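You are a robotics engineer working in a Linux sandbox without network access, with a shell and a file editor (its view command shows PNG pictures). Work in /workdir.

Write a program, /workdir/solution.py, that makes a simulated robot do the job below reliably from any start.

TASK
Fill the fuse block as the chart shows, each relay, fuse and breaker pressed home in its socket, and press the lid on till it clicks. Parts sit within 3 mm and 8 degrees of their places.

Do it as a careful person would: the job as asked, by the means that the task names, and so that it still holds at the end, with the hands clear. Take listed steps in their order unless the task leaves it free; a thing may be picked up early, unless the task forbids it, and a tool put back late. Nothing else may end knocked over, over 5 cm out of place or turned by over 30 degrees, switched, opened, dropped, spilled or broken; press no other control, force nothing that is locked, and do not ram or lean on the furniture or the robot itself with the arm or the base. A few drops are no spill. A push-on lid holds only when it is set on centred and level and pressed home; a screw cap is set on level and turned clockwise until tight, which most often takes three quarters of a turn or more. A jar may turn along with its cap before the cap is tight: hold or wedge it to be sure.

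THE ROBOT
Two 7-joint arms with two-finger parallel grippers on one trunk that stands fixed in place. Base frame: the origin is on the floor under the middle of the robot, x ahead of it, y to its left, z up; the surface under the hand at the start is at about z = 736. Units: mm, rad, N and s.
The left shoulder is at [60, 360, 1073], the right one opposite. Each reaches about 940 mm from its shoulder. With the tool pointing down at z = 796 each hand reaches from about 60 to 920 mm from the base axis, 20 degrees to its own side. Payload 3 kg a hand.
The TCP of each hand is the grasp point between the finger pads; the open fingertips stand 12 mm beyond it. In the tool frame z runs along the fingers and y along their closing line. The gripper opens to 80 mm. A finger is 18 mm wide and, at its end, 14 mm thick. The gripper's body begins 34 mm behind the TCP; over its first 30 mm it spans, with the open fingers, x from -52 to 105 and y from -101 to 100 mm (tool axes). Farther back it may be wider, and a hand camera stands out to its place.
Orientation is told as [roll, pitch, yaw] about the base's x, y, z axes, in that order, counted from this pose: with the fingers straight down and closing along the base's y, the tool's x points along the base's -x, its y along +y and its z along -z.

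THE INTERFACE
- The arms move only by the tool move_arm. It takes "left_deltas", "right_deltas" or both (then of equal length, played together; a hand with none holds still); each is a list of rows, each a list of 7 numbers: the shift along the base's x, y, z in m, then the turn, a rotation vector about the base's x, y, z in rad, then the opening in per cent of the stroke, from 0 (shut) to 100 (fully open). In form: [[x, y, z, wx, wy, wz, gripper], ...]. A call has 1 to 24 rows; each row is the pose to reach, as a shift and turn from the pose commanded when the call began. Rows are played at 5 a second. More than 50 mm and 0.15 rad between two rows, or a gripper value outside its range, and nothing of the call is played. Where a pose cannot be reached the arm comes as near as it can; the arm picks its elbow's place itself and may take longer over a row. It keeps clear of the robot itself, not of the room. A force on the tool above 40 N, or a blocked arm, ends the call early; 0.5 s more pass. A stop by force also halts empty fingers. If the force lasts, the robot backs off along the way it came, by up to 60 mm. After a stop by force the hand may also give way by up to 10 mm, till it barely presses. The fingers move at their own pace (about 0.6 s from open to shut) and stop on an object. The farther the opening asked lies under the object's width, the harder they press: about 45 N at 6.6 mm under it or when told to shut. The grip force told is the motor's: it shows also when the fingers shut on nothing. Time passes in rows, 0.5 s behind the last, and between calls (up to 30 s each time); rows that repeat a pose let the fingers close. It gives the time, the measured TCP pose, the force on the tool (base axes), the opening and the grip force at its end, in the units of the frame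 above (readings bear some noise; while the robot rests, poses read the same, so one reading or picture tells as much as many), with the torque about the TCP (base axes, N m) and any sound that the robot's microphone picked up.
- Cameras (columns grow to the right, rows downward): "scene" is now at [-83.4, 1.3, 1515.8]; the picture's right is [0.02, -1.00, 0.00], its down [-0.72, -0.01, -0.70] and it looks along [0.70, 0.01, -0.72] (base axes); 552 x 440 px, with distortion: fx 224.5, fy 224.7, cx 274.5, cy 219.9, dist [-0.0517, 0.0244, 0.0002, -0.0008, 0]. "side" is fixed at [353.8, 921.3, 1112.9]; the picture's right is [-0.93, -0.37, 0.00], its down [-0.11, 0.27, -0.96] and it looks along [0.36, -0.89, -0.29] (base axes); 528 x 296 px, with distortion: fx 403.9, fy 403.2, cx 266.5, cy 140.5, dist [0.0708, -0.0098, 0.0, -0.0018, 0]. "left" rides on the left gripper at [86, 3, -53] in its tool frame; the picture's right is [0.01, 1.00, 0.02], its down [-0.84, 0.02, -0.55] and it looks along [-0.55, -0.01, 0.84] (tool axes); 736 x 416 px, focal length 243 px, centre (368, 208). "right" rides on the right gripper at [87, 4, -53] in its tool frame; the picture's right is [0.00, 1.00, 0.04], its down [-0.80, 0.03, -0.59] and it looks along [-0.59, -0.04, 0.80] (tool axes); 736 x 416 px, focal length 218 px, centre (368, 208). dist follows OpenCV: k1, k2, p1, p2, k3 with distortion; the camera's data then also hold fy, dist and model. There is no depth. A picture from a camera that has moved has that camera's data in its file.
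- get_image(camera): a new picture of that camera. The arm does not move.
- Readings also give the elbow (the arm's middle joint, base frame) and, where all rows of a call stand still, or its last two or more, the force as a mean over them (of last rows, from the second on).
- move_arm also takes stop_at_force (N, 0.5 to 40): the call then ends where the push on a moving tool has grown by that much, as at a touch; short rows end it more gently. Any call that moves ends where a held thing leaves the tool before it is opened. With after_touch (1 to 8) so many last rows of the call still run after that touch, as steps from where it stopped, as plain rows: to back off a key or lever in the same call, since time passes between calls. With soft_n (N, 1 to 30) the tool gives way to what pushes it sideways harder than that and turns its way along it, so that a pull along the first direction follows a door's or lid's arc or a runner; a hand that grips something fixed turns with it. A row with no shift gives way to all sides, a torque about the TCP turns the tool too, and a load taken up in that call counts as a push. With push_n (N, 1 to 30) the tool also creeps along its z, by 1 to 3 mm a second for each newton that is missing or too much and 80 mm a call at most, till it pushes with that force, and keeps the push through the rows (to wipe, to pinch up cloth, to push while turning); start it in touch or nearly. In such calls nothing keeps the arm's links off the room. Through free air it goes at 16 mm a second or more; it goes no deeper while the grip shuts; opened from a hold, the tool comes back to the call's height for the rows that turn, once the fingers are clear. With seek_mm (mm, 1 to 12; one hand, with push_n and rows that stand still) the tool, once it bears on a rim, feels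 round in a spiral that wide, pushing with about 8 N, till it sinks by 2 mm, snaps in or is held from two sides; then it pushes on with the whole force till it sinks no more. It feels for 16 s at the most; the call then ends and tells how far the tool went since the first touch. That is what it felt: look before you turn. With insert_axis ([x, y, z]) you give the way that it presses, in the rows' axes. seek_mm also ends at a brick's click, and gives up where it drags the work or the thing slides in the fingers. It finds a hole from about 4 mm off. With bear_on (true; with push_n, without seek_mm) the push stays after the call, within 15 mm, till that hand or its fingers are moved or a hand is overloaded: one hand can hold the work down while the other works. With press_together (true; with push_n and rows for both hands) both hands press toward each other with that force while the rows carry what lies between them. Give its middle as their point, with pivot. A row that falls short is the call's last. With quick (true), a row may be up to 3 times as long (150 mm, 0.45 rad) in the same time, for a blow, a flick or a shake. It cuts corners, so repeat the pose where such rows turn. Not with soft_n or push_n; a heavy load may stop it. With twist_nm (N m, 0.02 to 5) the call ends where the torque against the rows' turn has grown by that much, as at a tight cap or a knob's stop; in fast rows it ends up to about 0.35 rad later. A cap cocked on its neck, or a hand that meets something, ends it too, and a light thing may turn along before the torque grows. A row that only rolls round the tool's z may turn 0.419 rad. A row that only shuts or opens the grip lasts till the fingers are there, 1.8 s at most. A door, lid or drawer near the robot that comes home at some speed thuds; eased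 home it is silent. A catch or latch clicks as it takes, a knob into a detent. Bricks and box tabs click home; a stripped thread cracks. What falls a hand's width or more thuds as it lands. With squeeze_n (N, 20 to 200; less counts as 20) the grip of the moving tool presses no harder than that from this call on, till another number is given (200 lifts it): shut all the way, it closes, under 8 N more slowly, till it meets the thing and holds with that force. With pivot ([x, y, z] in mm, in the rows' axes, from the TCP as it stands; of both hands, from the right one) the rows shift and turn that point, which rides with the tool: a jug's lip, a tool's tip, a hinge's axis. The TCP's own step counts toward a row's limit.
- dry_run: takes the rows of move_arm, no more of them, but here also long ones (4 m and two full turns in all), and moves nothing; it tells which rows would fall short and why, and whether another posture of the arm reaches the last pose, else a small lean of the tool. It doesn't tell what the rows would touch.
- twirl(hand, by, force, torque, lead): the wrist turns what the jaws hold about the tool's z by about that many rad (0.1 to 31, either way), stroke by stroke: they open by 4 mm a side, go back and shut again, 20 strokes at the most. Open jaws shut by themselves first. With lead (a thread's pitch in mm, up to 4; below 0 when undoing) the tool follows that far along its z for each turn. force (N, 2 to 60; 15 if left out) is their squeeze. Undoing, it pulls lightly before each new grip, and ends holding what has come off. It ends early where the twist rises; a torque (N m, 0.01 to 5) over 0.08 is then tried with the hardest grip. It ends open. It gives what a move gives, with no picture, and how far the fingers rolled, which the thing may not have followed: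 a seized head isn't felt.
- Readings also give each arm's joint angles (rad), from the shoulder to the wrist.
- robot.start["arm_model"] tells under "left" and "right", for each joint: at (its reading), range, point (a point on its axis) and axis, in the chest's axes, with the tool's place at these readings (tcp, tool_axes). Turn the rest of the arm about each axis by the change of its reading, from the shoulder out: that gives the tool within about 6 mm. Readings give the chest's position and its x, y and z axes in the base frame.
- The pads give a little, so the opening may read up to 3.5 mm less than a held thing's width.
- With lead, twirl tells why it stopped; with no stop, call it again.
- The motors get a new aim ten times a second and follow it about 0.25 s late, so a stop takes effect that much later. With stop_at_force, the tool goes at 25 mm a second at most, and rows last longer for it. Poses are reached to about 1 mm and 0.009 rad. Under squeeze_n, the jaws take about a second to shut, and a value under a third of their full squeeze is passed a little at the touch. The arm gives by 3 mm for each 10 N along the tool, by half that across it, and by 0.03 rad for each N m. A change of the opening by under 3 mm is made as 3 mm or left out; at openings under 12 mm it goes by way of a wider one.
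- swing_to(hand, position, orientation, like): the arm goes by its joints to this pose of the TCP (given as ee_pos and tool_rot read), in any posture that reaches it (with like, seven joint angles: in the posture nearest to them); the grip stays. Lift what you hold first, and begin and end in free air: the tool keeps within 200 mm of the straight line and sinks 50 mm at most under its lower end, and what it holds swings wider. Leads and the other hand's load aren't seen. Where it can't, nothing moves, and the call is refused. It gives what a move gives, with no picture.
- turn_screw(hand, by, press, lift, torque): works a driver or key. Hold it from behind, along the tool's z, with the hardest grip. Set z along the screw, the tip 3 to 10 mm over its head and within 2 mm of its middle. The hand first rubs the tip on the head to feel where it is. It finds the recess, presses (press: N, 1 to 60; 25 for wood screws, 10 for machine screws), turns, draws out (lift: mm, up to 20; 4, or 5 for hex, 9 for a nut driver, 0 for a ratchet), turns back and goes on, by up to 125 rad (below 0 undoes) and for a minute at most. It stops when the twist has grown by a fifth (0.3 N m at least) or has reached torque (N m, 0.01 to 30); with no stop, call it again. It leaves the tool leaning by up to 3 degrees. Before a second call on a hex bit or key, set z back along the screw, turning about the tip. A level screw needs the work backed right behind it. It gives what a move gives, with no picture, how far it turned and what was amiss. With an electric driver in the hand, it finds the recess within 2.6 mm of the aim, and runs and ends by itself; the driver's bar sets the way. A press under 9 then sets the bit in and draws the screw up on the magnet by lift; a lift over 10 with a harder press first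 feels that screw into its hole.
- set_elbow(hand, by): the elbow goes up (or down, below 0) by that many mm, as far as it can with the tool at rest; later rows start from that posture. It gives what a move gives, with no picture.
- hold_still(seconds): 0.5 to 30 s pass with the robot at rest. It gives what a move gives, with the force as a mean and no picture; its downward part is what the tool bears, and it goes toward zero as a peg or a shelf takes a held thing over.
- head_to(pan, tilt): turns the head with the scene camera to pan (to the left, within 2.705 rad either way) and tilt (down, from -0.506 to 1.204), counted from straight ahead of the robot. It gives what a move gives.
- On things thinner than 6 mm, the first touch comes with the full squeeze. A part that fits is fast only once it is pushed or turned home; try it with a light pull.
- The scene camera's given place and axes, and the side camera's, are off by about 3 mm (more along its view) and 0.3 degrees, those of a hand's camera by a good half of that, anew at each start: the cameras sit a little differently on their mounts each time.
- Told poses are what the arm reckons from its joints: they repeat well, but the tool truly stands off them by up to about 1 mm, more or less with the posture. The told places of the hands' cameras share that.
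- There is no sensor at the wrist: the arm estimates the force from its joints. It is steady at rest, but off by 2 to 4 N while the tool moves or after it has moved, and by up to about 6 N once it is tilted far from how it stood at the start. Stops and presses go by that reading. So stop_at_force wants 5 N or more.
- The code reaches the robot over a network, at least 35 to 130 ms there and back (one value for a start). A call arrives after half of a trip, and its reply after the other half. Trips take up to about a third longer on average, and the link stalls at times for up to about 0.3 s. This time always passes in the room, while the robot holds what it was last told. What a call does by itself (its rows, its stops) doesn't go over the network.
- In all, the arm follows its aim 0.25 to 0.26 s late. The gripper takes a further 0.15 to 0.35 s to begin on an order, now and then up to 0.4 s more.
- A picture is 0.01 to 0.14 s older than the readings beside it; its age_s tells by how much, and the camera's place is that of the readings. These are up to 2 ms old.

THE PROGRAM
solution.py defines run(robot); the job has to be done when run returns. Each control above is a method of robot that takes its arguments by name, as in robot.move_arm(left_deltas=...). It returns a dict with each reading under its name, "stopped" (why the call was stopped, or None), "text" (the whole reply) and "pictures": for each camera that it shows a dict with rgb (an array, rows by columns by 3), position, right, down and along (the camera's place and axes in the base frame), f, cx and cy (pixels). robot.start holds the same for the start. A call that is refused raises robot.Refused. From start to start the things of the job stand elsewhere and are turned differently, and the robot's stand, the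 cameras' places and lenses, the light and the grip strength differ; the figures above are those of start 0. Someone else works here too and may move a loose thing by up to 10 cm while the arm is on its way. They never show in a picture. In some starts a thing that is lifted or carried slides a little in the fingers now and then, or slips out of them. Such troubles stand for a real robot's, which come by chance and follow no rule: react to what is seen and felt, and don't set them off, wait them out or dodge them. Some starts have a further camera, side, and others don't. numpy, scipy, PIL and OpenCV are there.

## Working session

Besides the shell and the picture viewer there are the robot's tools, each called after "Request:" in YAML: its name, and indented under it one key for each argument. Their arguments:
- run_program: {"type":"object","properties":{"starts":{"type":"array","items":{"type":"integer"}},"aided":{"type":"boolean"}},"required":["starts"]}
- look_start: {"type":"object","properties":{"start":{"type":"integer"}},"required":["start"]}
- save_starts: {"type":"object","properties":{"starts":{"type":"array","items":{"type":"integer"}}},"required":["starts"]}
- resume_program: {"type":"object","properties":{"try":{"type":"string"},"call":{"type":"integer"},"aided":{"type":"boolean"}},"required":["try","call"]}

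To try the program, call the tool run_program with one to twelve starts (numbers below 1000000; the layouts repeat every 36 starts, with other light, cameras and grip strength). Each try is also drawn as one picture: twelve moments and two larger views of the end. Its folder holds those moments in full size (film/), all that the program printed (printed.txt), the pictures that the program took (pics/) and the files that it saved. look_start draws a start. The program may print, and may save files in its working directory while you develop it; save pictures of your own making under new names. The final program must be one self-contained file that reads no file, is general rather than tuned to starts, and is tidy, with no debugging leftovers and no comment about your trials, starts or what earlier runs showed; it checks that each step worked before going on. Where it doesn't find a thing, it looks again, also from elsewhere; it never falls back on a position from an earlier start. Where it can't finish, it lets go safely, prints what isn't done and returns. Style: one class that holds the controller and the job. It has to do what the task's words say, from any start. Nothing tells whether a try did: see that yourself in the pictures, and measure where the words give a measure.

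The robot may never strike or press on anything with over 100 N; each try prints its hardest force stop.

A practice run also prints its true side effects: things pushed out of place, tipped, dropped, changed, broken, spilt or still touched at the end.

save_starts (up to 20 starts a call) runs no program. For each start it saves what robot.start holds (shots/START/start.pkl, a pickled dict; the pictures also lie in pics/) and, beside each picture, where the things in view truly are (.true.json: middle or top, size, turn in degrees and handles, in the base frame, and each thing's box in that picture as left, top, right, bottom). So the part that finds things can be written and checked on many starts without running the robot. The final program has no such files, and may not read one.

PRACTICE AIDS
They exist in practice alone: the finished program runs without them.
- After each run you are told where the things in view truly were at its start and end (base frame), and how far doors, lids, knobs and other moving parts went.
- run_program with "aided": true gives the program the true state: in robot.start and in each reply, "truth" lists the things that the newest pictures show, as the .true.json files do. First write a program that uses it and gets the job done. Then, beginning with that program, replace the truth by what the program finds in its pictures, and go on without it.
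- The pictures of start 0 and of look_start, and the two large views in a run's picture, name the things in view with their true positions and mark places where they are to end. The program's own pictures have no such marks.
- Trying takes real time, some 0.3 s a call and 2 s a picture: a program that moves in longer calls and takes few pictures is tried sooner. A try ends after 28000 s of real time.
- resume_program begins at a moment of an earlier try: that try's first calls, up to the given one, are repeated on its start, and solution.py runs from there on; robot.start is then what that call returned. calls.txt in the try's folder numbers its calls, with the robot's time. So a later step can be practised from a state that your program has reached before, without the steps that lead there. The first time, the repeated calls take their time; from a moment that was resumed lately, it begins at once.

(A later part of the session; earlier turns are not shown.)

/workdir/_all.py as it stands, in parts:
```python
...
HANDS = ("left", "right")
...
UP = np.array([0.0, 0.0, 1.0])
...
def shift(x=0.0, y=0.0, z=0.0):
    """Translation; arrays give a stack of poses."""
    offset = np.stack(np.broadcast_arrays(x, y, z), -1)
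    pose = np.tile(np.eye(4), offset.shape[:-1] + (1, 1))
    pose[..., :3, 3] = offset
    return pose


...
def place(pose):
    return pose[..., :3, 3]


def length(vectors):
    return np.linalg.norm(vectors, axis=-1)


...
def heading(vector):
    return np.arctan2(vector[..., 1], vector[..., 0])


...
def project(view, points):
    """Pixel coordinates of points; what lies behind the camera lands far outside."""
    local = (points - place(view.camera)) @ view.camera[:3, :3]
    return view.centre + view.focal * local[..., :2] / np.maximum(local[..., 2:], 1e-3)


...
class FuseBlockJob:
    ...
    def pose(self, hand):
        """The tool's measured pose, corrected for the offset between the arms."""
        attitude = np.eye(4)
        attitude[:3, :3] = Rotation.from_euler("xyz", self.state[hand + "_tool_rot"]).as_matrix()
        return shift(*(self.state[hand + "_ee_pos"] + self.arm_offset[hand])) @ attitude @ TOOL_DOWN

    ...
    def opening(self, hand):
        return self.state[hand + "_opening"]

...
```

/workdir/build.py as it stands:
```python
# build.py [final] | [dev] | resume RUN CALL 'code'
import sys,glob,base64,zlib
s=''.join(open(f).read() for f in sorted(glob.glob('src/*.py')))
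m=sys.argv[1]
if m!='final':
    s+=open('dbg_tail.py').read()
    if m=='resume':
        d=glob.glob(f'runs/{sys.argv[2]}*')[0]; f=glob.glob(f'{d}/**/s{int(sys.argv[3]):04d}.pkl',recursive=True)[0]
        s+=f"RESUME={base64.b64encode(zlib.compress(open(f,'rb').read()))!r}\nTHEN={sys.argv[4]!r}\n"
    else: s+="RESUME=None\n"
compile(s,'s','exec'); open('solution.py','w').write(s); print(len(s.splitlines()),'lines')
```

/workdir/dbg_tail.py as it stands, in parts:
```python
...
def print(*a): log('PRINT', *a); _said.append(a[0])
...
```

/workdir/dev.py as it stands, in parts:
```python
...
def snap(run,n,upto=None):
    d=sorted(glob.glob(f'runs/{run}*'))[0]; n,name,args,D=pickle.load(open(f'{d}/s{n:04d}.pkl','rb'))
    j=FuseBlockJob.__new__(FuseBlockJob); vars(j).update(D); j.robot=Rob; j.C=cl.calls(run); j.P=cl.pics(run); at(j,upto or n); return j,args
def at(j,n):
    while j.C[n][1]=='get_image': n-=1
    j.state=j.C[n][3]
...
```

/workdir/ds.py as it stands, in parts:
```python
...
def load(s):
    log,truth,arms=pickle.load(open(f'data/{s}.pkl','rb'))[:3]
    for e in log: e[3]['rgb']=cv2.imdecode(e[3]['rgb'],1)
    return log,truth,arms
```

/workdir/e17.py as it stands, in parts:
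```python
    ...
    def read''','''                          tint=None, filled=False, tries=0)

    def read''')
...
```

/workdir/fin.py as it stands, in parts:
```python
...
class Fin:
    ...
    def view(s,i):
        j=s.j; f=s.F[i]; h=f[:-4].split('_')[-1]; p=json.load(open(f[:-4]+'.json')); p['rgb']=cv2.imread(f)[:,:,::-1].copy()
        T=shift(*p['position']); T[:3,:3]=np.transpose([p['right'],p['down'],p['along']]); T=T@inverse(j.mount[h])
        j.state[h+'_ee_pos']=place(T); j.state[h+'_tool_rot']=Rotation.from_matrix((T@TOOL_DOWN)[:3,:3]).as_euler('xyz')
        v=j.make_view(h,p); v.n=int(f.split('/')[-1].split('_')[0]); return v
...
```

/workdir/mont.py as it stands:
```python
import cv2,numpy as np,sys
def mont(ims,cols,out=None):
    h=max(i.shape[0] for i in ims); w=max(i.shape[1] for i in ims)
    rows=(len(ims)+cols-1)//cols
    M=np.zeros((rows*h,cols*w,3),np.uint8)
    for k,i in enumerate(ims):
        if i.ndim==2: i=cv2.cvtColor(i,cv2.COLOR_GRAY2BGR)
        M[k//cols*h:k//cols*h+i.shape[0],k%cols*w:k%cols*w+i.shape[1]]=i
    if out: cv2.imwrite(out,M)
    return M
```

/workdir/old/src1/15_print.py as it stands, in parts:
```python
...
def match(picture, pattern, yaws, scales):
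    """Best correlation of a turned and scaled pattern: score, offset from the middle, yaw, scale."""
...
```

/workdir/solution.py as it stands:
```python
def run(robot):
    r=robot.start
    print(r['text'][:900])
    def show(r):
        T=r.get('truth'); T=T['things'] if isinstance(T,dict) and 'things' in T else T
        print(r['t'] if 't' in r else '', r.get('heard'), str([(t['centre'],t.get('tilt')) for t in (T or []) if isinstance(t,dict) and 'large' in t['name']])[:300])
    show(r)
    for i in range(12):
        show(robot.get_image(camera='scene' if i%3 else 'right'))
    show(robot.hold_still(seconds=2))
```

Request:
resume_program:
  try: "051_start2859"
  call: 665
  aided: true

```text
start 2859: the program ran to its end; ended at 1287 s after 13 calls; force stops 0; side effects: pdc large is still touched; picture: runs/054_start2859/film.png
truly, at the start (base frame, mm): large relay middle [382.0, -75.0, 753.0], turned -153.0 degrees; large relay middle [490.0, -39.0, 753.0], turned -108.0 degrees; large relay middle [753.0, -86.0, 753.0], turned -128.0 degrees; small relay middle [675.0, 287.0, 747.0], turned -173.0 degrees; small relay middle [797.0, 84.0, 747.0], turned -25.0 degrees; small relay middle [548.0, 262.0, 747.0], turned 115.0 degrees; small relay middle [477.0, 189.0, 747.0], turned 22.0 degrees; red fuse middle [458.0, -269.0, 743.0], turned -140.0 degrees; green fuse middle [506.0, -497.0, 743.0], turned 53.0 degrees; blue fuse middle [801.0, -179.0, 743.0], turned -157.0 degrees; circuit breaker middle [462.0, -112.0, 745.0], turned -94.0 degrees; yellow fuse middle [518.0, -207.0, 743.0], turned -151.0 degrees; orange fuse middle [807.0, -104.0, 743.0], turned 170.0 degrees; green fuse middle [745.0, -154.0, 743.0],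 turned -120.0 degrees; circuit breaker middle [441.0, -175.0, 745.0], turned 3.0 degrees; fuse block lid middle [735.0, -382.0, 767.0], turned -100.0 degrees
truly, at the end (base frame, mm): large relay middle [624.0, -61.0, 788.0], turned 91.0 degrees; large relay middle [390.0, 25.0, 814.0], turned -65.0 degrees; large relay middle [668.0, -60.0, 788.0], turned 92.0 degrees; small relay middle [580.0, -109.0, 788.0], turned 92.0 degrees; small relay middle [671.0, -107.0, 788.0], turned 92.0 degrees; small relay middle [610.0, -108.0, 788.0], turned 92.0 degrees; small relay middle [641.0, -108.0, 788.0], turned 92.0 degrees; red fuse middle [672.0, -160.0, 785.0], turned 91.0 degrees; green fuse middle [642.0, -161.0, 785.0], turned 91.0 degrees; blue fuse middle [612.0, -161.0, 786.0], turned 91.0 degrees; yellow fuse middle [480.0, -141.0, 743.0], turned -153.0 degrees; green fuse middle [763.0, -137.0, 743.0], turned -120.0 degrees; fuse block lid middle [735.0, -382.0, 767.0], turned -100.0 degrees
t: 1283.9
left_ee_pos: [379.9, 430.1, 980.0]
left_tool_rot: [0.002, 0.004, -0.002]
left_wrist_force: [0.5, -0.6, -0.2]
left_wrist_torque: [0.1, 0.01, 0.01]
left_opening: 42.4
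left_grip_force: 0.1
left_joint angles: [-0.213, -0.565, -0.002, 2.873, -0.005, 0.838, -0.213]
left_elbow: [-36.9, 339.1, 1384.1]
right_ee_pos: [376.5, 24.6, 815.3]
right_tool_rot: [-0.005, 0.529, -3.136]
right_wrist_force: [0.4, -0.9, 1.0]
right_wrist_torque: [0.16, 0.25, 0.07]
right_opening: 27.3
right_grip_force: 32.9
right_joint angles: [1.07, 0.347, -0.192, 2.402, -1.426, 0.34, -0.89]
right_elbow: [162.3, -207.0, 1342.9]
right joints allow a turn about the tool's z of: [2.967, -2.618]
chest position: [0.0, -0.2, 1072.9]
chest axes: [[1.0, 0.0, 0.0], [0.0, 1.0, 0.0002], [0.0, -0.0002, 1.0]]
head pan, tilt: [-0.176, 0.826]
1283.9 None [([624.0, -61.0, 788.0], 0), ([390.0, 25.0, 814.0], 90), ([668.0, -60.0, 788.0], 1)]
 None [([624.0, -61.0, 788.0], 0), ([390.0, 25.0, 814.0], 90), ([668.0, -60.0, 788.0], 1)]
 None [([624.0, -61.0, 788.0], 0), ([390.0, 25.0, 814.0], 90), ([668.0, -60.0, 788.0], 1)]
 None [([624.0, -61.0, 788.0], 0), ([390.0, 25.0, 814.0], 90), ([668.0, -60.0, 788.0], 1)]
 None [([624.0, -61.0, 788.0], 0), ([390.0, 25.0, 814.0], 90), ([668.0, -60.0, 788.0], 1)]
 None [([624.0, -61.0, 788.0], 0), ([390.0, 25.0, 814.0], 90), ([668.0, -60.0, 788.0], 1)]
 None [([624.0, -61.0, 788.0], 0), ([390.0, 25.0, 814.0], 90), ([668.0, -60.0, 788.0], 1)]
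 None [([624.0, -61.0, 788.0], 0), ([390.0, 25.0, 814.0], 90), ([668.0, -60.0, 788.0], 1)]
 None [([624.0, -61.0, 788.0], 0), ([390.0, 25.0, 814.0], 90), ([668.0, -60.0, 788.0], 1)]
 None [([624.0, -61.0, 788.0], 0), ([390.0, 25.0, 814.0], 90), ([668.0, -60.0, 788.0], 1)]
 None [([624.0, -61.0, 788.0], 0), ([390.0, 25.0, 814.0], 90), ([668.0, -60.0, 788.0], 1)]
 None [([624.0, -61.0, 788.0], 0), ([390.0, 25.0, 814.0], 90), ([668.0, -60.0, 788.0], 1)]
 None [([624.0, -61.0, 788.0], 0), ([390.0, 25.0, 814.0], 90), ([668.0, -60.0, 788.0], 1)]
1287.5 None [([624.0, -61.0, 788.0], 0), ([390.0, 25.0, 814.0], 90), ([668.0, -60.0, 788.0], 1)]
```

```bash
cd /workdir && python build.py final && cat > t62.py <<'EOF'
from fin import *
f=Fin('051_start2859'); j=f.j; print(place(j.ground),heading(j.ground[:,0])/DEG,j.scale)
I=[i for i,x in enumerate(f.F) if 700<=int(x.split('/')[-1].split('_')[0])<=735]
ims=[]
for i in I[2:6]:
    v=f.view(i); im=v.rgb[:,:,::-1].copy(); print(v.n,place(v.camera))
    for d in (-375,-340,-300):
        for y in range(-400,600,20):
            u=project(v,place(j.ground@shift(d,y)))
            if np.abs(u).max()<2000: cv2.circle(im,tuple(u.astype(int).tolist()),1,(255,0,255),-1)
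    u=project(v,np.array([390,25,j.ground[2,3]])); cv2.circle(im,tuple(u.astype(int).tolist()),6,(0,255,0),1)
    ims.append(im)
cv2.imwrite('v/y.png',np.vstack([np.hstack(ims[:2]),np.hstack(ims[2:4])]))
EOF
python t62.py
```

```text
1684 lines
[ 626.17 -133.77  739.04] 1.8429845901403024 0.9831460883428101
721 [376.07  23.7  913.43]
723 [299.13  24.41 893.54]
725 [ 376.78   24.06 1018.33]
727 [264.05 -41.07 984.04]
```

View /workdir/v/y.png

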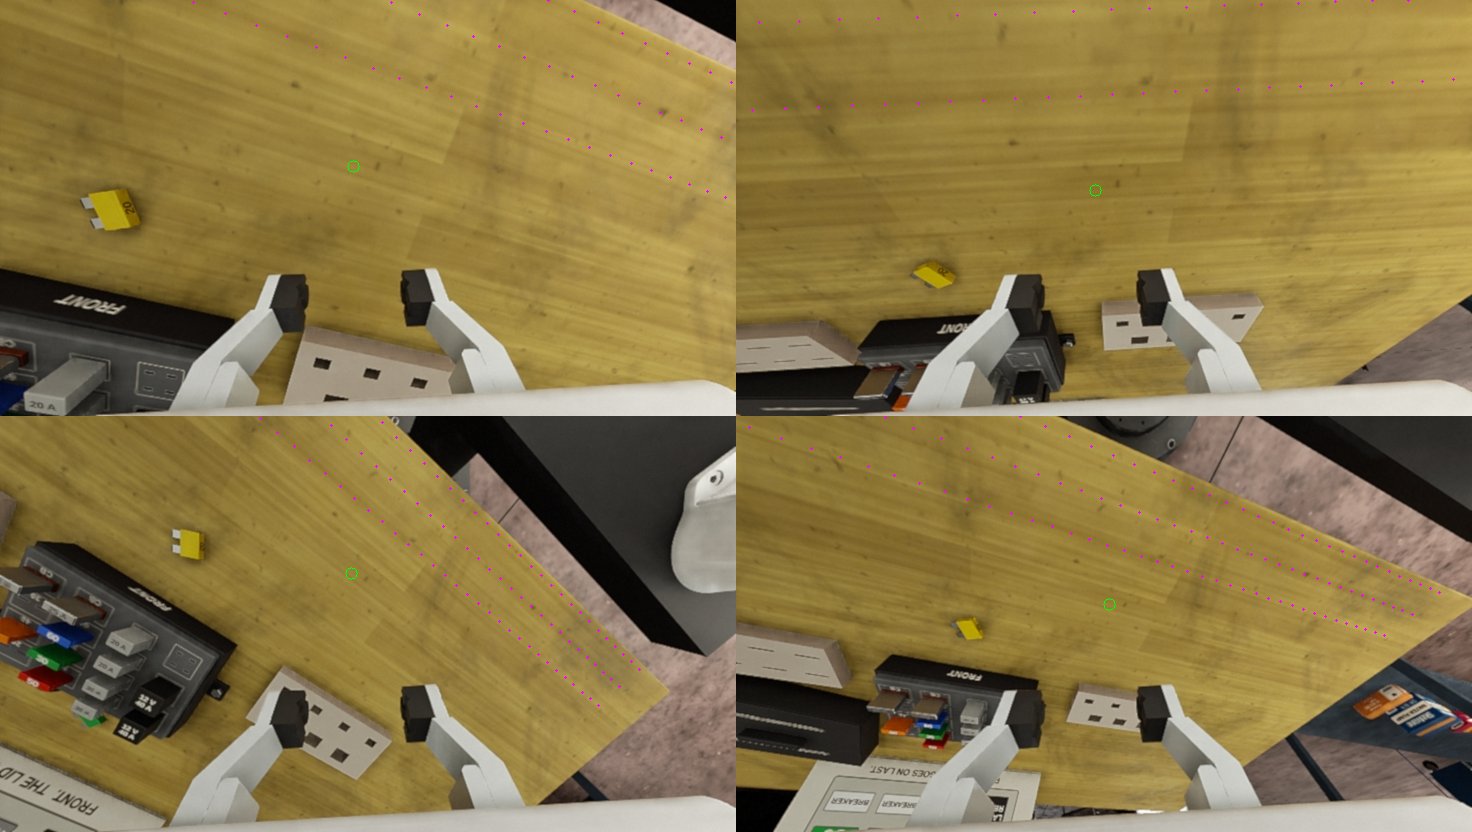

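```bash
cd /workdir && cat > t63.py <<'EOF'
from dev import *
import re
D=[]
for d in sorted(glob.glob('runs/02[035678]_*')+glob.glob('runs/049_*')):
    run=d[5:]; L=open(d+'/log.txt').read().splitlines(); S=sorted(glob.glob(d+'/s0*.pkl'))
    if len(S)<6 or not any('slipped' in l for l in L): continue
    j,_=snap(run,int(S[4][-8:-4]))
    for i,l in enumerate(L):
        if 'RAISED' in l and 'slipped' in l and 'RAISED' not in L[i-1] and not any('DROP' in x for x in L[i-4:i]):
            n=int(l.split('#')[1].split()[0]); h='left' if 'left hand' in l else 'right'; at(j,n); name=re.search('the (.*) slipped',l)[1]
            if name=='lid': continue
            T=j.pose(h); st=j.state['stopped']; found=None; k=0
            for m in L[i:]:
                a=re.match(r' *\d+ #\d+ +inspect \[(.*?)\]',m)
                if a and length((np.array(a[1].split(),float)-place(T))[:2])<3:
                    k+=1; b=re.search(name+r' \[(.*?)\] ax\[(.*?)\][^>]*score=0\.[5-9]',m)
                    if b: found=np.array(b[1].split(),float); ax=b[2]; break
                    if k==2: break
            o=None if found is None else (found-place(T)).round().astype(int)
            print(run[4:],name[:7],j.C[n][1][:4],'S' if st else '-',T[:3,2].round(1),o, '' if o is None else (round(found[2]-j.ground[2,3]),ax.split()[-1]))
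            if o is not None: D.append(length(o[:2]))
print(len(D),np.percentile(D,[50,75,90,100]))
EOF
python t63.py
```

```text
start25 fuse move - [ 0.2 -0.  -1. ] None 
start33 fuse move - [ 0.1 -0.1 -1. ] None 
start33 large r move - [-0.2  0.  -1. ] None 
start33 breaker swin - [ 0.  -0.7 -0.7] None 
start5 small r move - [ 0.2 -0.  -1. ] None 
start5 fuse get_ - [ 0.  0. -1.] None 
start5 fuse move - [ 0.1 -0.1 -1. ] None 
start5 fuse move - [-0.2  0.  -1. ] None 
start25 large r get_ - [ 0.  0. -1.] None 
start25 large r get_ - [ 0.  0. -1.] None 
start25 fuse get_ - [ 0.  0. -1.] None 
start25 fuse get_ - [ 0.  0. -1.] None 
start25 fuse move S [-0.  0. -1.] None 
start25 fuse get_ - [-0. -0. -1.] None 
start33 breaker get_ - [ 0.  0. -1.] None 
start33 breaker get_ - [ 0.  0. -1.] None 
start5 fuse get_ - [ 0. -0. -1.] None 
start5 fuse get_ - [ 0. -0. -1.] None 
start5 small r move - [-0.  -0.2 -1. ] None 
start5 small r get_ - [-0.  0. -1.] None 
start5 fuse move - [ 0.2 -0.1 -1. ] None 
start5 fuse get_ - [ 0.  0. -1.] None 
start7 small r get_ - [ 0.  0. -1.] None 
start7 small r get_ - [ 0.  0. -1.] None 
start7 breaker move - [ 0.  0. -1.] None 
start7 breaker get_ - [-0.  0. -1.] None 
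start7 fuse move - [ 0.2  0.  -1. ] None 
start7 fuse get_ - [ 0.  0. -1.] None 
start14 fuse get_ - [-0. -0. -1.] None 
start14 fuse get_ - [-0. -0. -1.] None 
start25 small r swin - [ 0.  -0.7 -0.7] None 
start25 small r get_ - [ 0. -0. -1.] None 
start25 large r move - [-0.  0. -1.] None 
start25 large r get_ - [-0. -0. -1.] None 
start25 small r move - [ 0. -0. -1.] None 
start25 small r get_ - [ 0. -0. -1.] None 
start25 small r move - [-0.2 -0.  -1. ] None 
start25 small r get_ - [ 0.  0. -1.] None 
start25 small r move - [-0.  -0.2 -1. ] None 
start25 small r get_ - [ 0. -0. -1.] None 
start29 fuse move - [ 0.1  0.1 -1. ] None 
start29 fuse get_ - [-0.  0. -1.] None 
start29 breaker get_ - [-0.  0. -1.] [ -5  -9 -86] (5, '-0.02')
start29 breaker get_ - [-0.  0. -1.] [ -5  -9 -86] (5, '-0.02')
start29 breaker swin - [-0.  -0.7 -0.7] None 
start29 breaker get_ - [-0.  0. -1.] None 
start11 fuse get_ - [ 0.  0. -1.] None 
start11 fuse get_ - [ 0. -0. -1.] None 
start12 small r get_ - [ 0.  0. -1.] None 
start12 fuse get_ - [ 0.  0. -1.] None 
start12 fuse get_ - [-0.  0. -1.] None 
start12 fuse get_ - [ 0. -0. -1.] None 
start12 breaker move - [ 0.1  0.3 -0.9] None 
start12 breaker get_ - [ 0. -0. -1.] None 
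start12 fuse move - [-0.2 -0.  -1. ] None 
start12 fuse get_ - [-0.  0. -1.] None 
start13 breaker move - [ 0.1 -0.1 -1. ] None 
start13 breaker get_ - [-0.  0. -1.] None 
start13 fuse move - [-0.2  0.  -1. ] None 
start13 fuse get_ - [-0.  0. -1.] None 
start13 fuse get_ - [ 0. -0. -1.] None 
start13 large r move - [ 0.2  0.  -1. ] None 
start13 large r get_ - [ 0. -0. -1.] None 
start13 small r swin - [-0.   0.7 -0.7] None 
start13 small r get_ - [-0.  0. -1.] None 
start13 fuse move - [-0.2  0.  -1. ] None 
start13 fuse get_ - [-0. -0. -1.] None 
start13 fuse get_ - [ 0.  0. -1.] None 
start13 small r get_ - [ 0.  0. -1.] None 
start13 large r get_ - [-0. -0. -1.] None 
start13 small r get_ - [-0.  0. -1.] None 
start13 small r get_ - [-0.  0. -1.] None 
start13 large r swin - [-0.   0.7 -0.7] None 
start13 large r get_ - [ 0.  0. -1.] None 
start13 fuse move - [ 0.2  0.  -1. ] None 
start13 fuse get_ - [ 0.  0. -1.] None 
start15 small r get_ - [ 0.  0. -1.] None 
start15 breaker get_ - [ 0. -0. -1.] None 
start15 fuse get_ - [-0.  0. -1.] None 
start15 fuse get_ - [-0. -0. -1.] None 
start17 fuse get_ - [ 0. -0. -1.] None 
start17 fuse get_ - [ 0. -0. -1.] None 
start17 breaker get_ - [ 0. -0. -1.] None 
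start17 fuse get_ - [ 0.  0. -1.] None 
start18 large r move - [ 0.1 -0.1 -1. ] None 
start18 large r get_ - [-0. -0. -1.] None 
start18 fuse get_ - [ 0. -0. -1.] None 
start18 small r move - [-0.1  0.2 -1. ] None 
start18 small r get_ - [-0.  0. -1.] None 
start18 fuse get_ - [-0. -0. -1.] None 
start18 large r get_ - [-0. -0. -1.] None 
start18 large r get_ - [ 0.  0. -1.] None 
start18 small r move - [ 0.1  0.1 -1. ] None 
start18 small r get_ - [ 0. -0. -1.] None 
start18 small r move - [-0.  0. -1.] None 
start18 small r get_ - [ 0.  0. -1.] None 
start20 fuse get_ - [ 0. -0. -1.] None 
start20 small r get_ - [-0. -0. -1.] None 
start20 small r get_ - [-0. -0. -1.] None 
start20 small r get_ - [ 0.  0. -1.] None 
start26 fuse move - [-0. -0. -1.] [ 25  -3 -80] (46, '0.05')
start26 fuse get_ - [ 0.  0. -1.] None 
start26 breaker move - [-0. -0. -1.] None 
start26 breaker get_ - [-0. -0. -1.] None 
start26 small r get_ - [-0.  0. -1.] None 
start26 small r get_ - [-0. -0. -1.] None 
start26 breaker get_ - [-0.  0. -1.] None 
start26 breaker get_ - [-0.  0. -1.] None 
start26 large r get_ - [-0.  0. -1.] None 
start26 fuse get_ - [ 0.  0. -1.] None 
start26 small r swin - [-0.   0.7 -0.7] None 
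start26 small r get_ - [ 0. -0. -1.] None 
start25 fuse move - [ 0.2 -0.1 -1. ] None 
start25 fuse get_ - [ 0. -0. -1.] None 
start25 small r move - [-0.2 -0.  -1. ] None 
start25 small r get_ - [-0.  0. -1.] None 
start25 small r get_ - [-0.  0. -1.] None 
start25 small r get_ - [ 0.  0. -1.] None 
start25 small r get_ - [-0. -0. -1.] None 
start27 fuse get_ - [ 0.  0. -1.] None 
start27 large r get_ - [ 0. -0. -1.] None 
start27 large r get_ - [ 0. -0. -1.] None 
start28 small r move - [-0.2 -0.  -1. ] None 
start28 small r get_ - [ 0.  0. -1.] None 
start28 small r get_ - [ 0.  0. -1.] None 
start28 breaker move - [ 0.1  0.1 -1. ] None 
start28 breaker get_ - [ 0.  0. -1.] None 
start28 large r move - [-0.2 -0.  -1. ] None 
start28 large r get_ - [ 0. -0. -1.] None 
start28 large r get_ - [ 0.  0. -1.] None 
start28 fuse move - [ 0.  0. -1.] None 
start28 fuse get_ - [ 0.  0. -1.] None 
start28 fuse get_ - [-0.  0. -1.] None 
start28 small r get_ - [-0.  0. -1.] None 
start28 small r get_ - [-0.  0. -1.] None 
start3 fuse get_ - [ 0.  0. -1.] None 
start3 fuse get_ - [-0.  0. -1.] None 
start3 fuse get_ - [-0.  0. -1.] None 
start31 fuse get_ - [ 0. -0. -1.] None 
start31 small r get_ - [-0. -0. -1.] None 
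start31 small r get_ - [-0.  0. -1.] None 
start32 fuse get_ - [ 0.  0. -1.] None 
start32 large r get_ - [ 0.  0. -1.] None 
start32 small r get_ - [-0.  0. -1.] None 
start35 small r get_ - [ 0. -0. -1.] None 
start35 large r get_ - [-0. -0. -1.] None 
start66 large r move - [-0.2  0.  -1. ] None 
start66 large r get_ - [-0.  0. -1.] None 
start66 large r get_ - [-0. -0. -1.] None 
start66 large r get_ - [-0. -0. -1.] None 
start2492 breaker swin - [-0.  -0.7 -0.7] None 
start2492 breaker get_ - [ 0. -0. -1.] None 
start2492 fuse move - [-0.  -0.2 -1. ] None 
start2492 fuse get_ - [ 0.  0. -1.] None 
3 [10.3  17.74 22.2  25.18]
```

```bash
cd /workdir && cat > t63.py <<'EOF'
from dev import *
import re,collections
D=[]; out=[]; why=collections.Counter()
for d in sorted(glob.glob('runs/02[35678]_*')+glob.glob('runs/049_*')):
    run=d[5:]; L=open(d+'/log.txt').read().splitlines(); S=sorted(glob.glob(d+'/s0*.pkl'))
    if len(S)<6 or not any('slipped' in l for l in L): continue
    j,_=snap(run,int(S[4][-8:-4]))
    for i,l in enumerate(L):
        if l.startswith('PRINT') and 'slipped' in l:
            h='left' if 'left hand' in l else 'right'; name=re.search('the (.*) slipped',l)[1]
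            if name=='lid': continue
            nxt=[m for m in L[i:] if re.match(r' *\d+ #\d+ attempt',m)]
            if not nxt: continue
            n=int(nxt[0].split('#')[1].split()[0])
            while j.C[n-1][1]!='get_image' and j.C[n-1][3][h+'_opening']<3: n-=1
            at(j,n); T=j.pose(h); why[str(j.state['stopped'])[:60]]+=1; found=None; k=0
            for m in L[i:]:
                a=re.match(r' *\d+ #\d+ +inspect \[(.*?)\]',m)
                if a and length((np.array(a[1].split(),float)-place(T))[:2])<5:
                    k+=1; b=re.search(name+r' \[(.*?)\] ax\[(.*?)\][^>]*score=0\.[5-9]',m)
                    if b: found=np.array(b[1].split(),float); ax=b[2]; break
                    if k==2: break
            if found is None: out.append(f'{run[9:]}:{name[0]}?'); continue
            o=(found-place(T)).round().astype(int); D.append(length(o[:2])); out.append(f'{name[0]}{j.C[n][1][0]}{D[-1]:.0f}'+('^'+ax.split()[-1] if abs(float(ax.split()[-1]))>.3 else ''))
print(*out); print(why); print(len(D),np.percentile(D,[50,75,90,100]))
EOF
python t63.py
```

```text
25:l? 25:f? 25:f? 33:b? 5:f? 5:s? 5:f? 7:s? 7:b? 7:f? 14:f? 25:s? 25:l? 25:s? 25:s? sm126 29:f? 29:b? 29:b? 11:f? 11:f? 12:s? 12:f? 12:f? 12:f? 12:b? 12:f? 13:b? 13:f? 13:f? 13:l? 13:s? 13:f? 13:f? 13:s? 13:l? 13:s? 13:l? 13:f? 15:s? 15:b? fm17 15:f? 17:f? 17:f? 17:b? 17:f? 18:l? 18:f? 18:s? 18:f? 18:l? 18:l? 18:s? 18:s? 20:f? 20:s? sm1 20:s? fm9^-1.0 26:b? 26:s? 26:s? 26:b? 26:l? 26:f? sm17^788.4 25:f? 25:s? 25:s? 25:s? 25:s? 27:f? 27:l? 27:l? 28:s? 28:s? 28:b? 28:l? 28:l? 28:f? 28:f? 28:s? 3:f? 3:f? 3:f? 31:f? 31:s? 31:s? 32:f? 32:l? 32:s? 35:s? 35:l? 66:l? 66:l? 2492:b? 2492:f?
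Counter({'None': 96, 'stopped in row 6 (left hand): the held thing left the tool; ': 1, 'stopped in row 9 (right hand): the held thing left the tool;': 1})
5 [ 16.64  17.03  82.48 126.12]
```

```bash
cd /workdir && cat > t63.py <<'EOF'
from dev import *
import re,collections
D=[]; out=[]
for d in sorted(glob.glob('runs/02[35678]_*')+glob.glob('runs/049_*')):
    run=d[5:]; L=open(d+'/log.txt').read().splitlines(); S=sorted(glob.glob(d+'/s0*.pkl'))
    if len(S)<6 or not any('slipped' in l for l in L): continue
    g=pickle.load(open(S[4],'rb'))[3]['ground'][2,3]
    for i,l in enumerate(L):
        m=re.match(r' *\d+ #\d+ attempt <(.*?) \[(.*?)\] ax\[0.0, 0.0, 1.0\].*score=None',l)
        if not m: continue
        name=m[1]; p=np.array(m[2].split(),float)
        if min(abs(p[2]-g-20),abs(p[2]-g-62))>0.11: continue
        found=None
        for x in L[i+1:]:
            if ' attempt ' in x: break
            if ' inspect [' in x:
                c=[(np.array(b[1].split(),float),b[2]) for b in re.finditer(name+r' \[([^\]]*)\] ax\[([^\]]*)\][^>]*score=0\.[5-9]',x)]
                if c: found,ax=min(c,key=lambda c:length(c[0]-p)); break
        if found is None: out.append(f'{run[9:]}:{name[0]}?'); continue
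        D.append(length((found-p)[:2])); out.append(f'{name[0]}{D[-1]:.0f}'+('^'+ax.split()[-1] if abs(float(ax.split()[-1]))>.3 else '')+(f'(z{found[2]-g:.0f})' if name=='breaker' else ''))
print(*out); print(len(D),np.percentile(D,[50,75,90,100]))
EOF
python t63.py
```

```text
f24 s58 s53 s38 s15^-0.85 f24^0.35 27:l? 27:l? s50 s66 l28 l95^1.0 f17 f51 28:b? s16 f32^-1.0 3:f? f40^1.0 f50 31:s? 31:s? f51^1.0 s154^-1.0 s40^-0.99 35:l? 66:l? l111^-1.0 b35(z5) f42
22 [ 40.77  52.58  92.3  153.85]
```

```bash
cd /workdir && cat > t64.py <<'EOF'
from dev import *
import re
for d in sorted(glob.glob('runs/02[35678]_*')):
    run=d[5:]; L=open(d+'/log.txt').read().splitlines(); S=sorted(glob.glob(d+'/s0*.pkl'))
    if len(S)<6 or not any('large relay slipped' in l for l in L): continue
    j,_=snap(run,int(S[4][-8:-4])); w=27.6*j.scale
    for i,l in enumerate(L):
        if not(l.startswith('PRINT') and 'large relay slipped' in l): continue
        h='left' if 'left hand' in l else 'right'
        n=int([m for m in L[i:] if re.match(r' *\d+ #\d+ attempt',m)][0].split('#')[1].split()[0])
        K=[k for k in range(n-9,n+1) if j.C[k][1]!='get_image']
        last=max(k for k in K if abs(j.C[k][3][h+'_opening']-w)<2.5 and j.C[k][3][h+'_grip_force']>15)
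        print(run,h[0],end=' ')
        for k in(last,last+1):
            at(j,k); print(j.C[k][1][0],(place(j.pose(h))-j.ground[2,3]*UP).round().astype(int),j.pose(h)[:3,2].round(1),f"o{j.opening(h):.0f} F{j.state[h+'_grip_force']:.0f}",(j.state['stopped'] or '')[:18],j.state.get('heard') or '',end=' | ')
        seen=[]
        for m in L[:i]: seen+=[np.array(b[1].split(),float) for b in re.finditer(r'large relay \[([^\]]*)\][^>]*score=0\.[4-9]',m)]
        for m in L[i:]:
            c=[np.array(b[1].split(),float) for b in re.finditer(r'large relay \[([^\]]*)\][^>]*score=0\.[5-9]',m)]
            c=[x for x in c if length(np.array(seen)-x).min()>12]
            if c: print('->',(c[0]-j.ground[2,3]*UP).round().astype(int),end=''); break
        print()
EOF
python t64.py
```

```text
Traceback (most recent call last):
  File "/workdir/t64.py", line 12, in <module>
    last=max(k for k in K if abs(j.C[k][3][h+'_opening']-w)<2.5 and j.C[k][3][h+'_grip_force']>15)
ValueError: max() iterable argument is empty
```

```bash
cd /workdir && sed -i 's/range(n-9,n+1)/range(n-30,n+1)/' t64.py && python t64.py 2>&1 | cut -c1-230
```

```text
Traceback (most recent call last):
  File "/workdir/t64.py", line 12, in <module>
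    last=max(k for k in K if abs(j.C[k][3][h+'_opening']-w)<2.5 and j.C[k][3][h+'_grip_force']>15)
ValueError: max() iterable argument is empty
```

```bash
cd /workdir && cat cl.py | head -20; python - <<'EOF'
from dev import *
run='028_start66'; L=open(f'runs/{run}/log.txt').read().splitlines()
i=[i for i,l in enumerate(L) if l.startswith('PRINT') and 'large relay slipped' in l][0]
print('\n'.join(x[:150] for x in L[i-4:i+4]))
S=sorted(glob.glob(f'runs/{run}/s0*.pkl')); j,_=snap(run,int(S[4][-8:-4]))
n=int(L[i+2].split('#')[1].split()[0])
for k in range(n-6,n+2):
    c=j.C[k]; s=c[3]; print(k,c[0],c[1],[(s.get(h+'_opening'),s.get(h+'_grip_force'),s.get(h+'_ee_pos')) for h in HANDS],s.get('stopped'),s.get('heard'))
EOF
```

```text
import pickle,glob,sys
def calls(run):
    f=open(sorted(glob.glob(f'runs/{run}*'))[0]+'/calls.pkl','rb'); o={}
    while True:
        try: c=pickle.load(f); o[c[0]]=c
        except EOFError: return o
if __name__=='__main__':
    C=calls(sys.argv[1]); h=sys.argv[4] if len(sys.argv)>4 else None
    for n in range(int(sys.argv[2]),int(sys.argv[3])+1):
        _,name,k,r=C[n]; hand=h or k.get('hand') or k.get('camera') or ('left' if 'left_deltas' in k else 'right')
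        if name=='get_image': print(n,name,k); continue
        print(n,name,hand,{a:b for a,b in k.items() if not a.endswith('deltas') and a not in('hand','position','orientation','like')},r['t'],r[hand+'_ee_pos'],r[hand+'_tool_rot'],'F',r[hand+'_wrist_force'],'o',r[hand+'_opening'],{a[-40:]:str(b)[-160:] for a,b in r.items() if b and not a.startswith(('left_','right_','chest','head')) and a not in('t','text','pictures','truth') and 'joints allow' not in a})
def pics(run):
    d=sorted(glob.glob(f'runs/{run}*'))[0]; C=calls(run)
    fs=sorted([f for f in glob.glob(d+'/pics/*.png') if not f.split('/')[-1].startswith('000_')],key=lambda f:int(f.split('/')[-1].split('_')[0]))
    ns=[n for n in C if C[n][1]=='get_image']
    return dict(zip(ns,fs[len(fs)-len(ns):]))
   632 #326   attempt -> True  (0.0s)
   632 #326   attempt right
   632 #326   attempt -> True  (0.0s)
   613 #317  advance RAISED the large relay slipped out of the right hand
PRINT Setback: the large relay slipped out of the right hand.
   610 #313 attempt -> False  (1.2s)
   632 #326 attempt <large relay [520.7   0.2 756.3] ax[0.0, 0.0, 1.0] score=None>
   632 #326  inspect [520.7   0.2 756.3] 155 50 -> [<fuse [565.2 -25.7 740. ] ax[-0.0, 1.0, 0.05] hue 124/0.58 score=0.79>, <breaker [481.1 -36.7 741.
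320 320 move_arm [(43.7, 0.1, [380.2, 430.1, 980.4]), (41.8, 0.0, [518.2, 75.4, 801.0])] None None
321 321 move_arm [(43.7, 0.1, [380.2, 430.1, 980.4]), (41.8, 0.0, [517.2, 75.9, 750.8])] None None
322 322 move_arm [(43.7, 0.1, [380.2, 430.1, 980.3]), (27.7, 32.8, [517.1, 75.9, 750.6])] None None
323 323 move_arm [(43.7, 0.1, [380.3, 430.1, 980.3]), (27.7, 32.8, [517.9, 74.9, 769.7])] None None
324 324 move_arm [(43.7, 0.0, [380.3, 430.1, 980.3]), (27.7, 32.7, [517.3, 76.5, 850.5])] None None
325 325 move_arm [(43.7, 0.2, [380.1, 430.1, 980.5]), (0.0, 25.4, [520.4, 0.0, 851.3])] stopped in row 3 (right hand): the held thing left the tool; the commanded pose is now the measured one None
326 326 move_arm [(43.7, 0.0, [380.3, 430.3, 980.3]), (0.0, 25.9, [520.0, 0.1, 877.2])] None None
327 327 swing_to [(43.7, 0.1, [380.3, 430.1, 980.3]), (0.0, 25.5, [379.9, -429.7, 979.2])] None None
```

```bash
cd /workdir && cat > t64.py <<'EOF'
from dev import *
import re
for d in sorted(glob.glob('runs/02[5678]_*')):
    run=d[5:]; L=open(d+'/log.txt').read().splitlines(); S=sorted(glob.glob(d+'/s0*.pkl'))
    if len(S)<6 or not any('large relay slipped' in l for l in L): continue
    j,_=snap(run,int(S[4][-8:-4])); w=27.6*j.scale
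    for i,l in enumerate(L):
        if not(l.startswith('PRINT') and 'large relay slipped' in l): continue
        h='left' if 'left hand' in l else 'right'
        n=int(L[i+2].split('#')[1].split()[0])
        K=[k for k in range(n-12,n+1) if j.C[k][1]!='get_image']
        last=max(k for k in K if abs(j.C[k][3][h+'_opening']-w)<2.5 and j.C[k][3][h+'_grip_force']>15)
        print(run[4:],h[0],end=' ')
        for k in(last,last+1):
            at(j,k); print(j.C[k][1][0],(place(j.pose(h))-j.ground[2,3]*UP).round().astype(int),'z',j.pose(h)[:3,2].round(1),'y',j.pose(h)[:2,1].round(1),f"F{j.state[h+'_grip_force']:.0f}",(j.state['stopped'] or '')[11:17],j.state.get('heard') or '',end=' | ')
        seen=[]
        for m in L[:i]: seen+=[np.array(b[1].split(),float) for b in re.finditer(r'large relay \[([^\]]*)\][^>]*score=0\.[4-9]',m)]
        for m in L[i:]:
            c=[np.array(b[1].split(),float) for b in re.finditer(r'large relay \[([^\]]*)\][^>]*score=0\.[5-9]',m)]
            c=[x for x in c if length(np.array(seen)-x).min()>12]
            if c: print('->',(c[0]-place(j.pose(h)))[:2].round().astype(int),end=''); break
        print()
EOF
python t64.py 2>&1 | tr -s ' ' | cut -c1-230
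```

```text
start25 l s [526 0 116] z [-0. 0. -1.] y [0. 1.] F38 | m [434 75 117] z [ 0. -0. -1.] y [-0. 1.] F21 row 4 | -> [-17 -12]
start13 r m [519 0 115] z [-0. -0. -1.] y [0.2 1. ] F29 | s [519 -1 115] z [-0. 0. -1.] y [-1. -0.1] F21 ght ha thud | -> [ 108 -177]
start13 l m [ 663 -154 135] z [ 0. 0. -1.] y [0.1 1. ] F29 | m [ 663 -154 135] z [ 0. 0. -1.] y [0.1 1. ] F0 thud | -> [-36 -23]
start13 r s [519 0 135] z [-0. -0. -1.] y [0. 1.] F29 | m [600 13 135] z [-0. -0. -1.] y [0.1 1. ] F22 row 3 | -> [-43 -8]
start18 r s [499 0 115] z [-0. -0. -1.] y [ 0.1 -1. ] F27 | m [481 -1 115] z [ 0. 0.8 -0.6] y [-1. -0.] F21 row 14 thud | -> [ 83 -63]
start18 l m [620 -35 131] z [ 0. 0. -1.] y [0.2 1. ] F27 | m [620 -36 131] z [ 0. -0. -1.] y [0.2 1. ] F0 | -> [-117 -27]
start18 l m [678 -48 133] z [-0. 0. -1.] y [0.2 1. ] F27 | m [678 -48 132] z [-0. -0. -1.] y [0.2 1. ] F0 | 
start26 r m [ 714 -159 130] z [-0. 0. -1.] y [0.2 1. ] F43 | m [ 715 -160 130] z [-0. -0. -1.] y [0.2 1. ] F0 | 
start27 r m [629 -63 127] z [-0. -0. -1.] y [-0.1 1. ] F35 | m [629 -63 127] z [-0. -0. -1.] y [-0.1 1. ] F0 | -> [231 91]
start27 r m [705 -6 127] z [ 0. 0. -1.] y [-0.1 1. ] F34 | m [705 -6 127] z [ 0. 0. -1.] y [-0.1 1. ] F0 | -> [155 34]
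start28 l s [412 0 115] z [-0. 0. -1.] y [-0.3 -1. ] F34 | m [413 0 115] z [-0.2 -0.2 -1. ] y [ 0.1 -1. ] F24 row 4 | -> [-26 9]
start28 r m [553 -16 131] z [-0. 0. -1.] y [0. 1.] F34 | m [552 -16 132] z [-0. 0. -1.] y [0. 1.] F0 | -> [-3 95]
start32 l m [749 -64 134] z [ 0. 0. -1.] y [-0.2 1. ] F39 | m [749 -64 135] z [ 0. 0. -1.] y [-0.2 1. ] F0 | 
start35 r m [682 59 124] z [ 0. 0. -1.] y [-0.1 1. ] F32 | m [682 59 124] z [ 0. -0. -1.] y [-0.1 1. ] F0 | 
start66 r m [518 77 115] z [-0.2 0. -1. ] y [ 0. -1.] F33 | m [521 0 115] z [-0. 0. -1.] y [ 0. -1.] F25 row 3 | -> [-76 167]
start66 r m [493 1 35] z [-0.2 -0. -1. ] y [ 0. -1.] F33 | m [493 0 106] z [-0.2 -0. -1. ] y [ 0. -1.] F23 row 4 | -> [111 -8]
```

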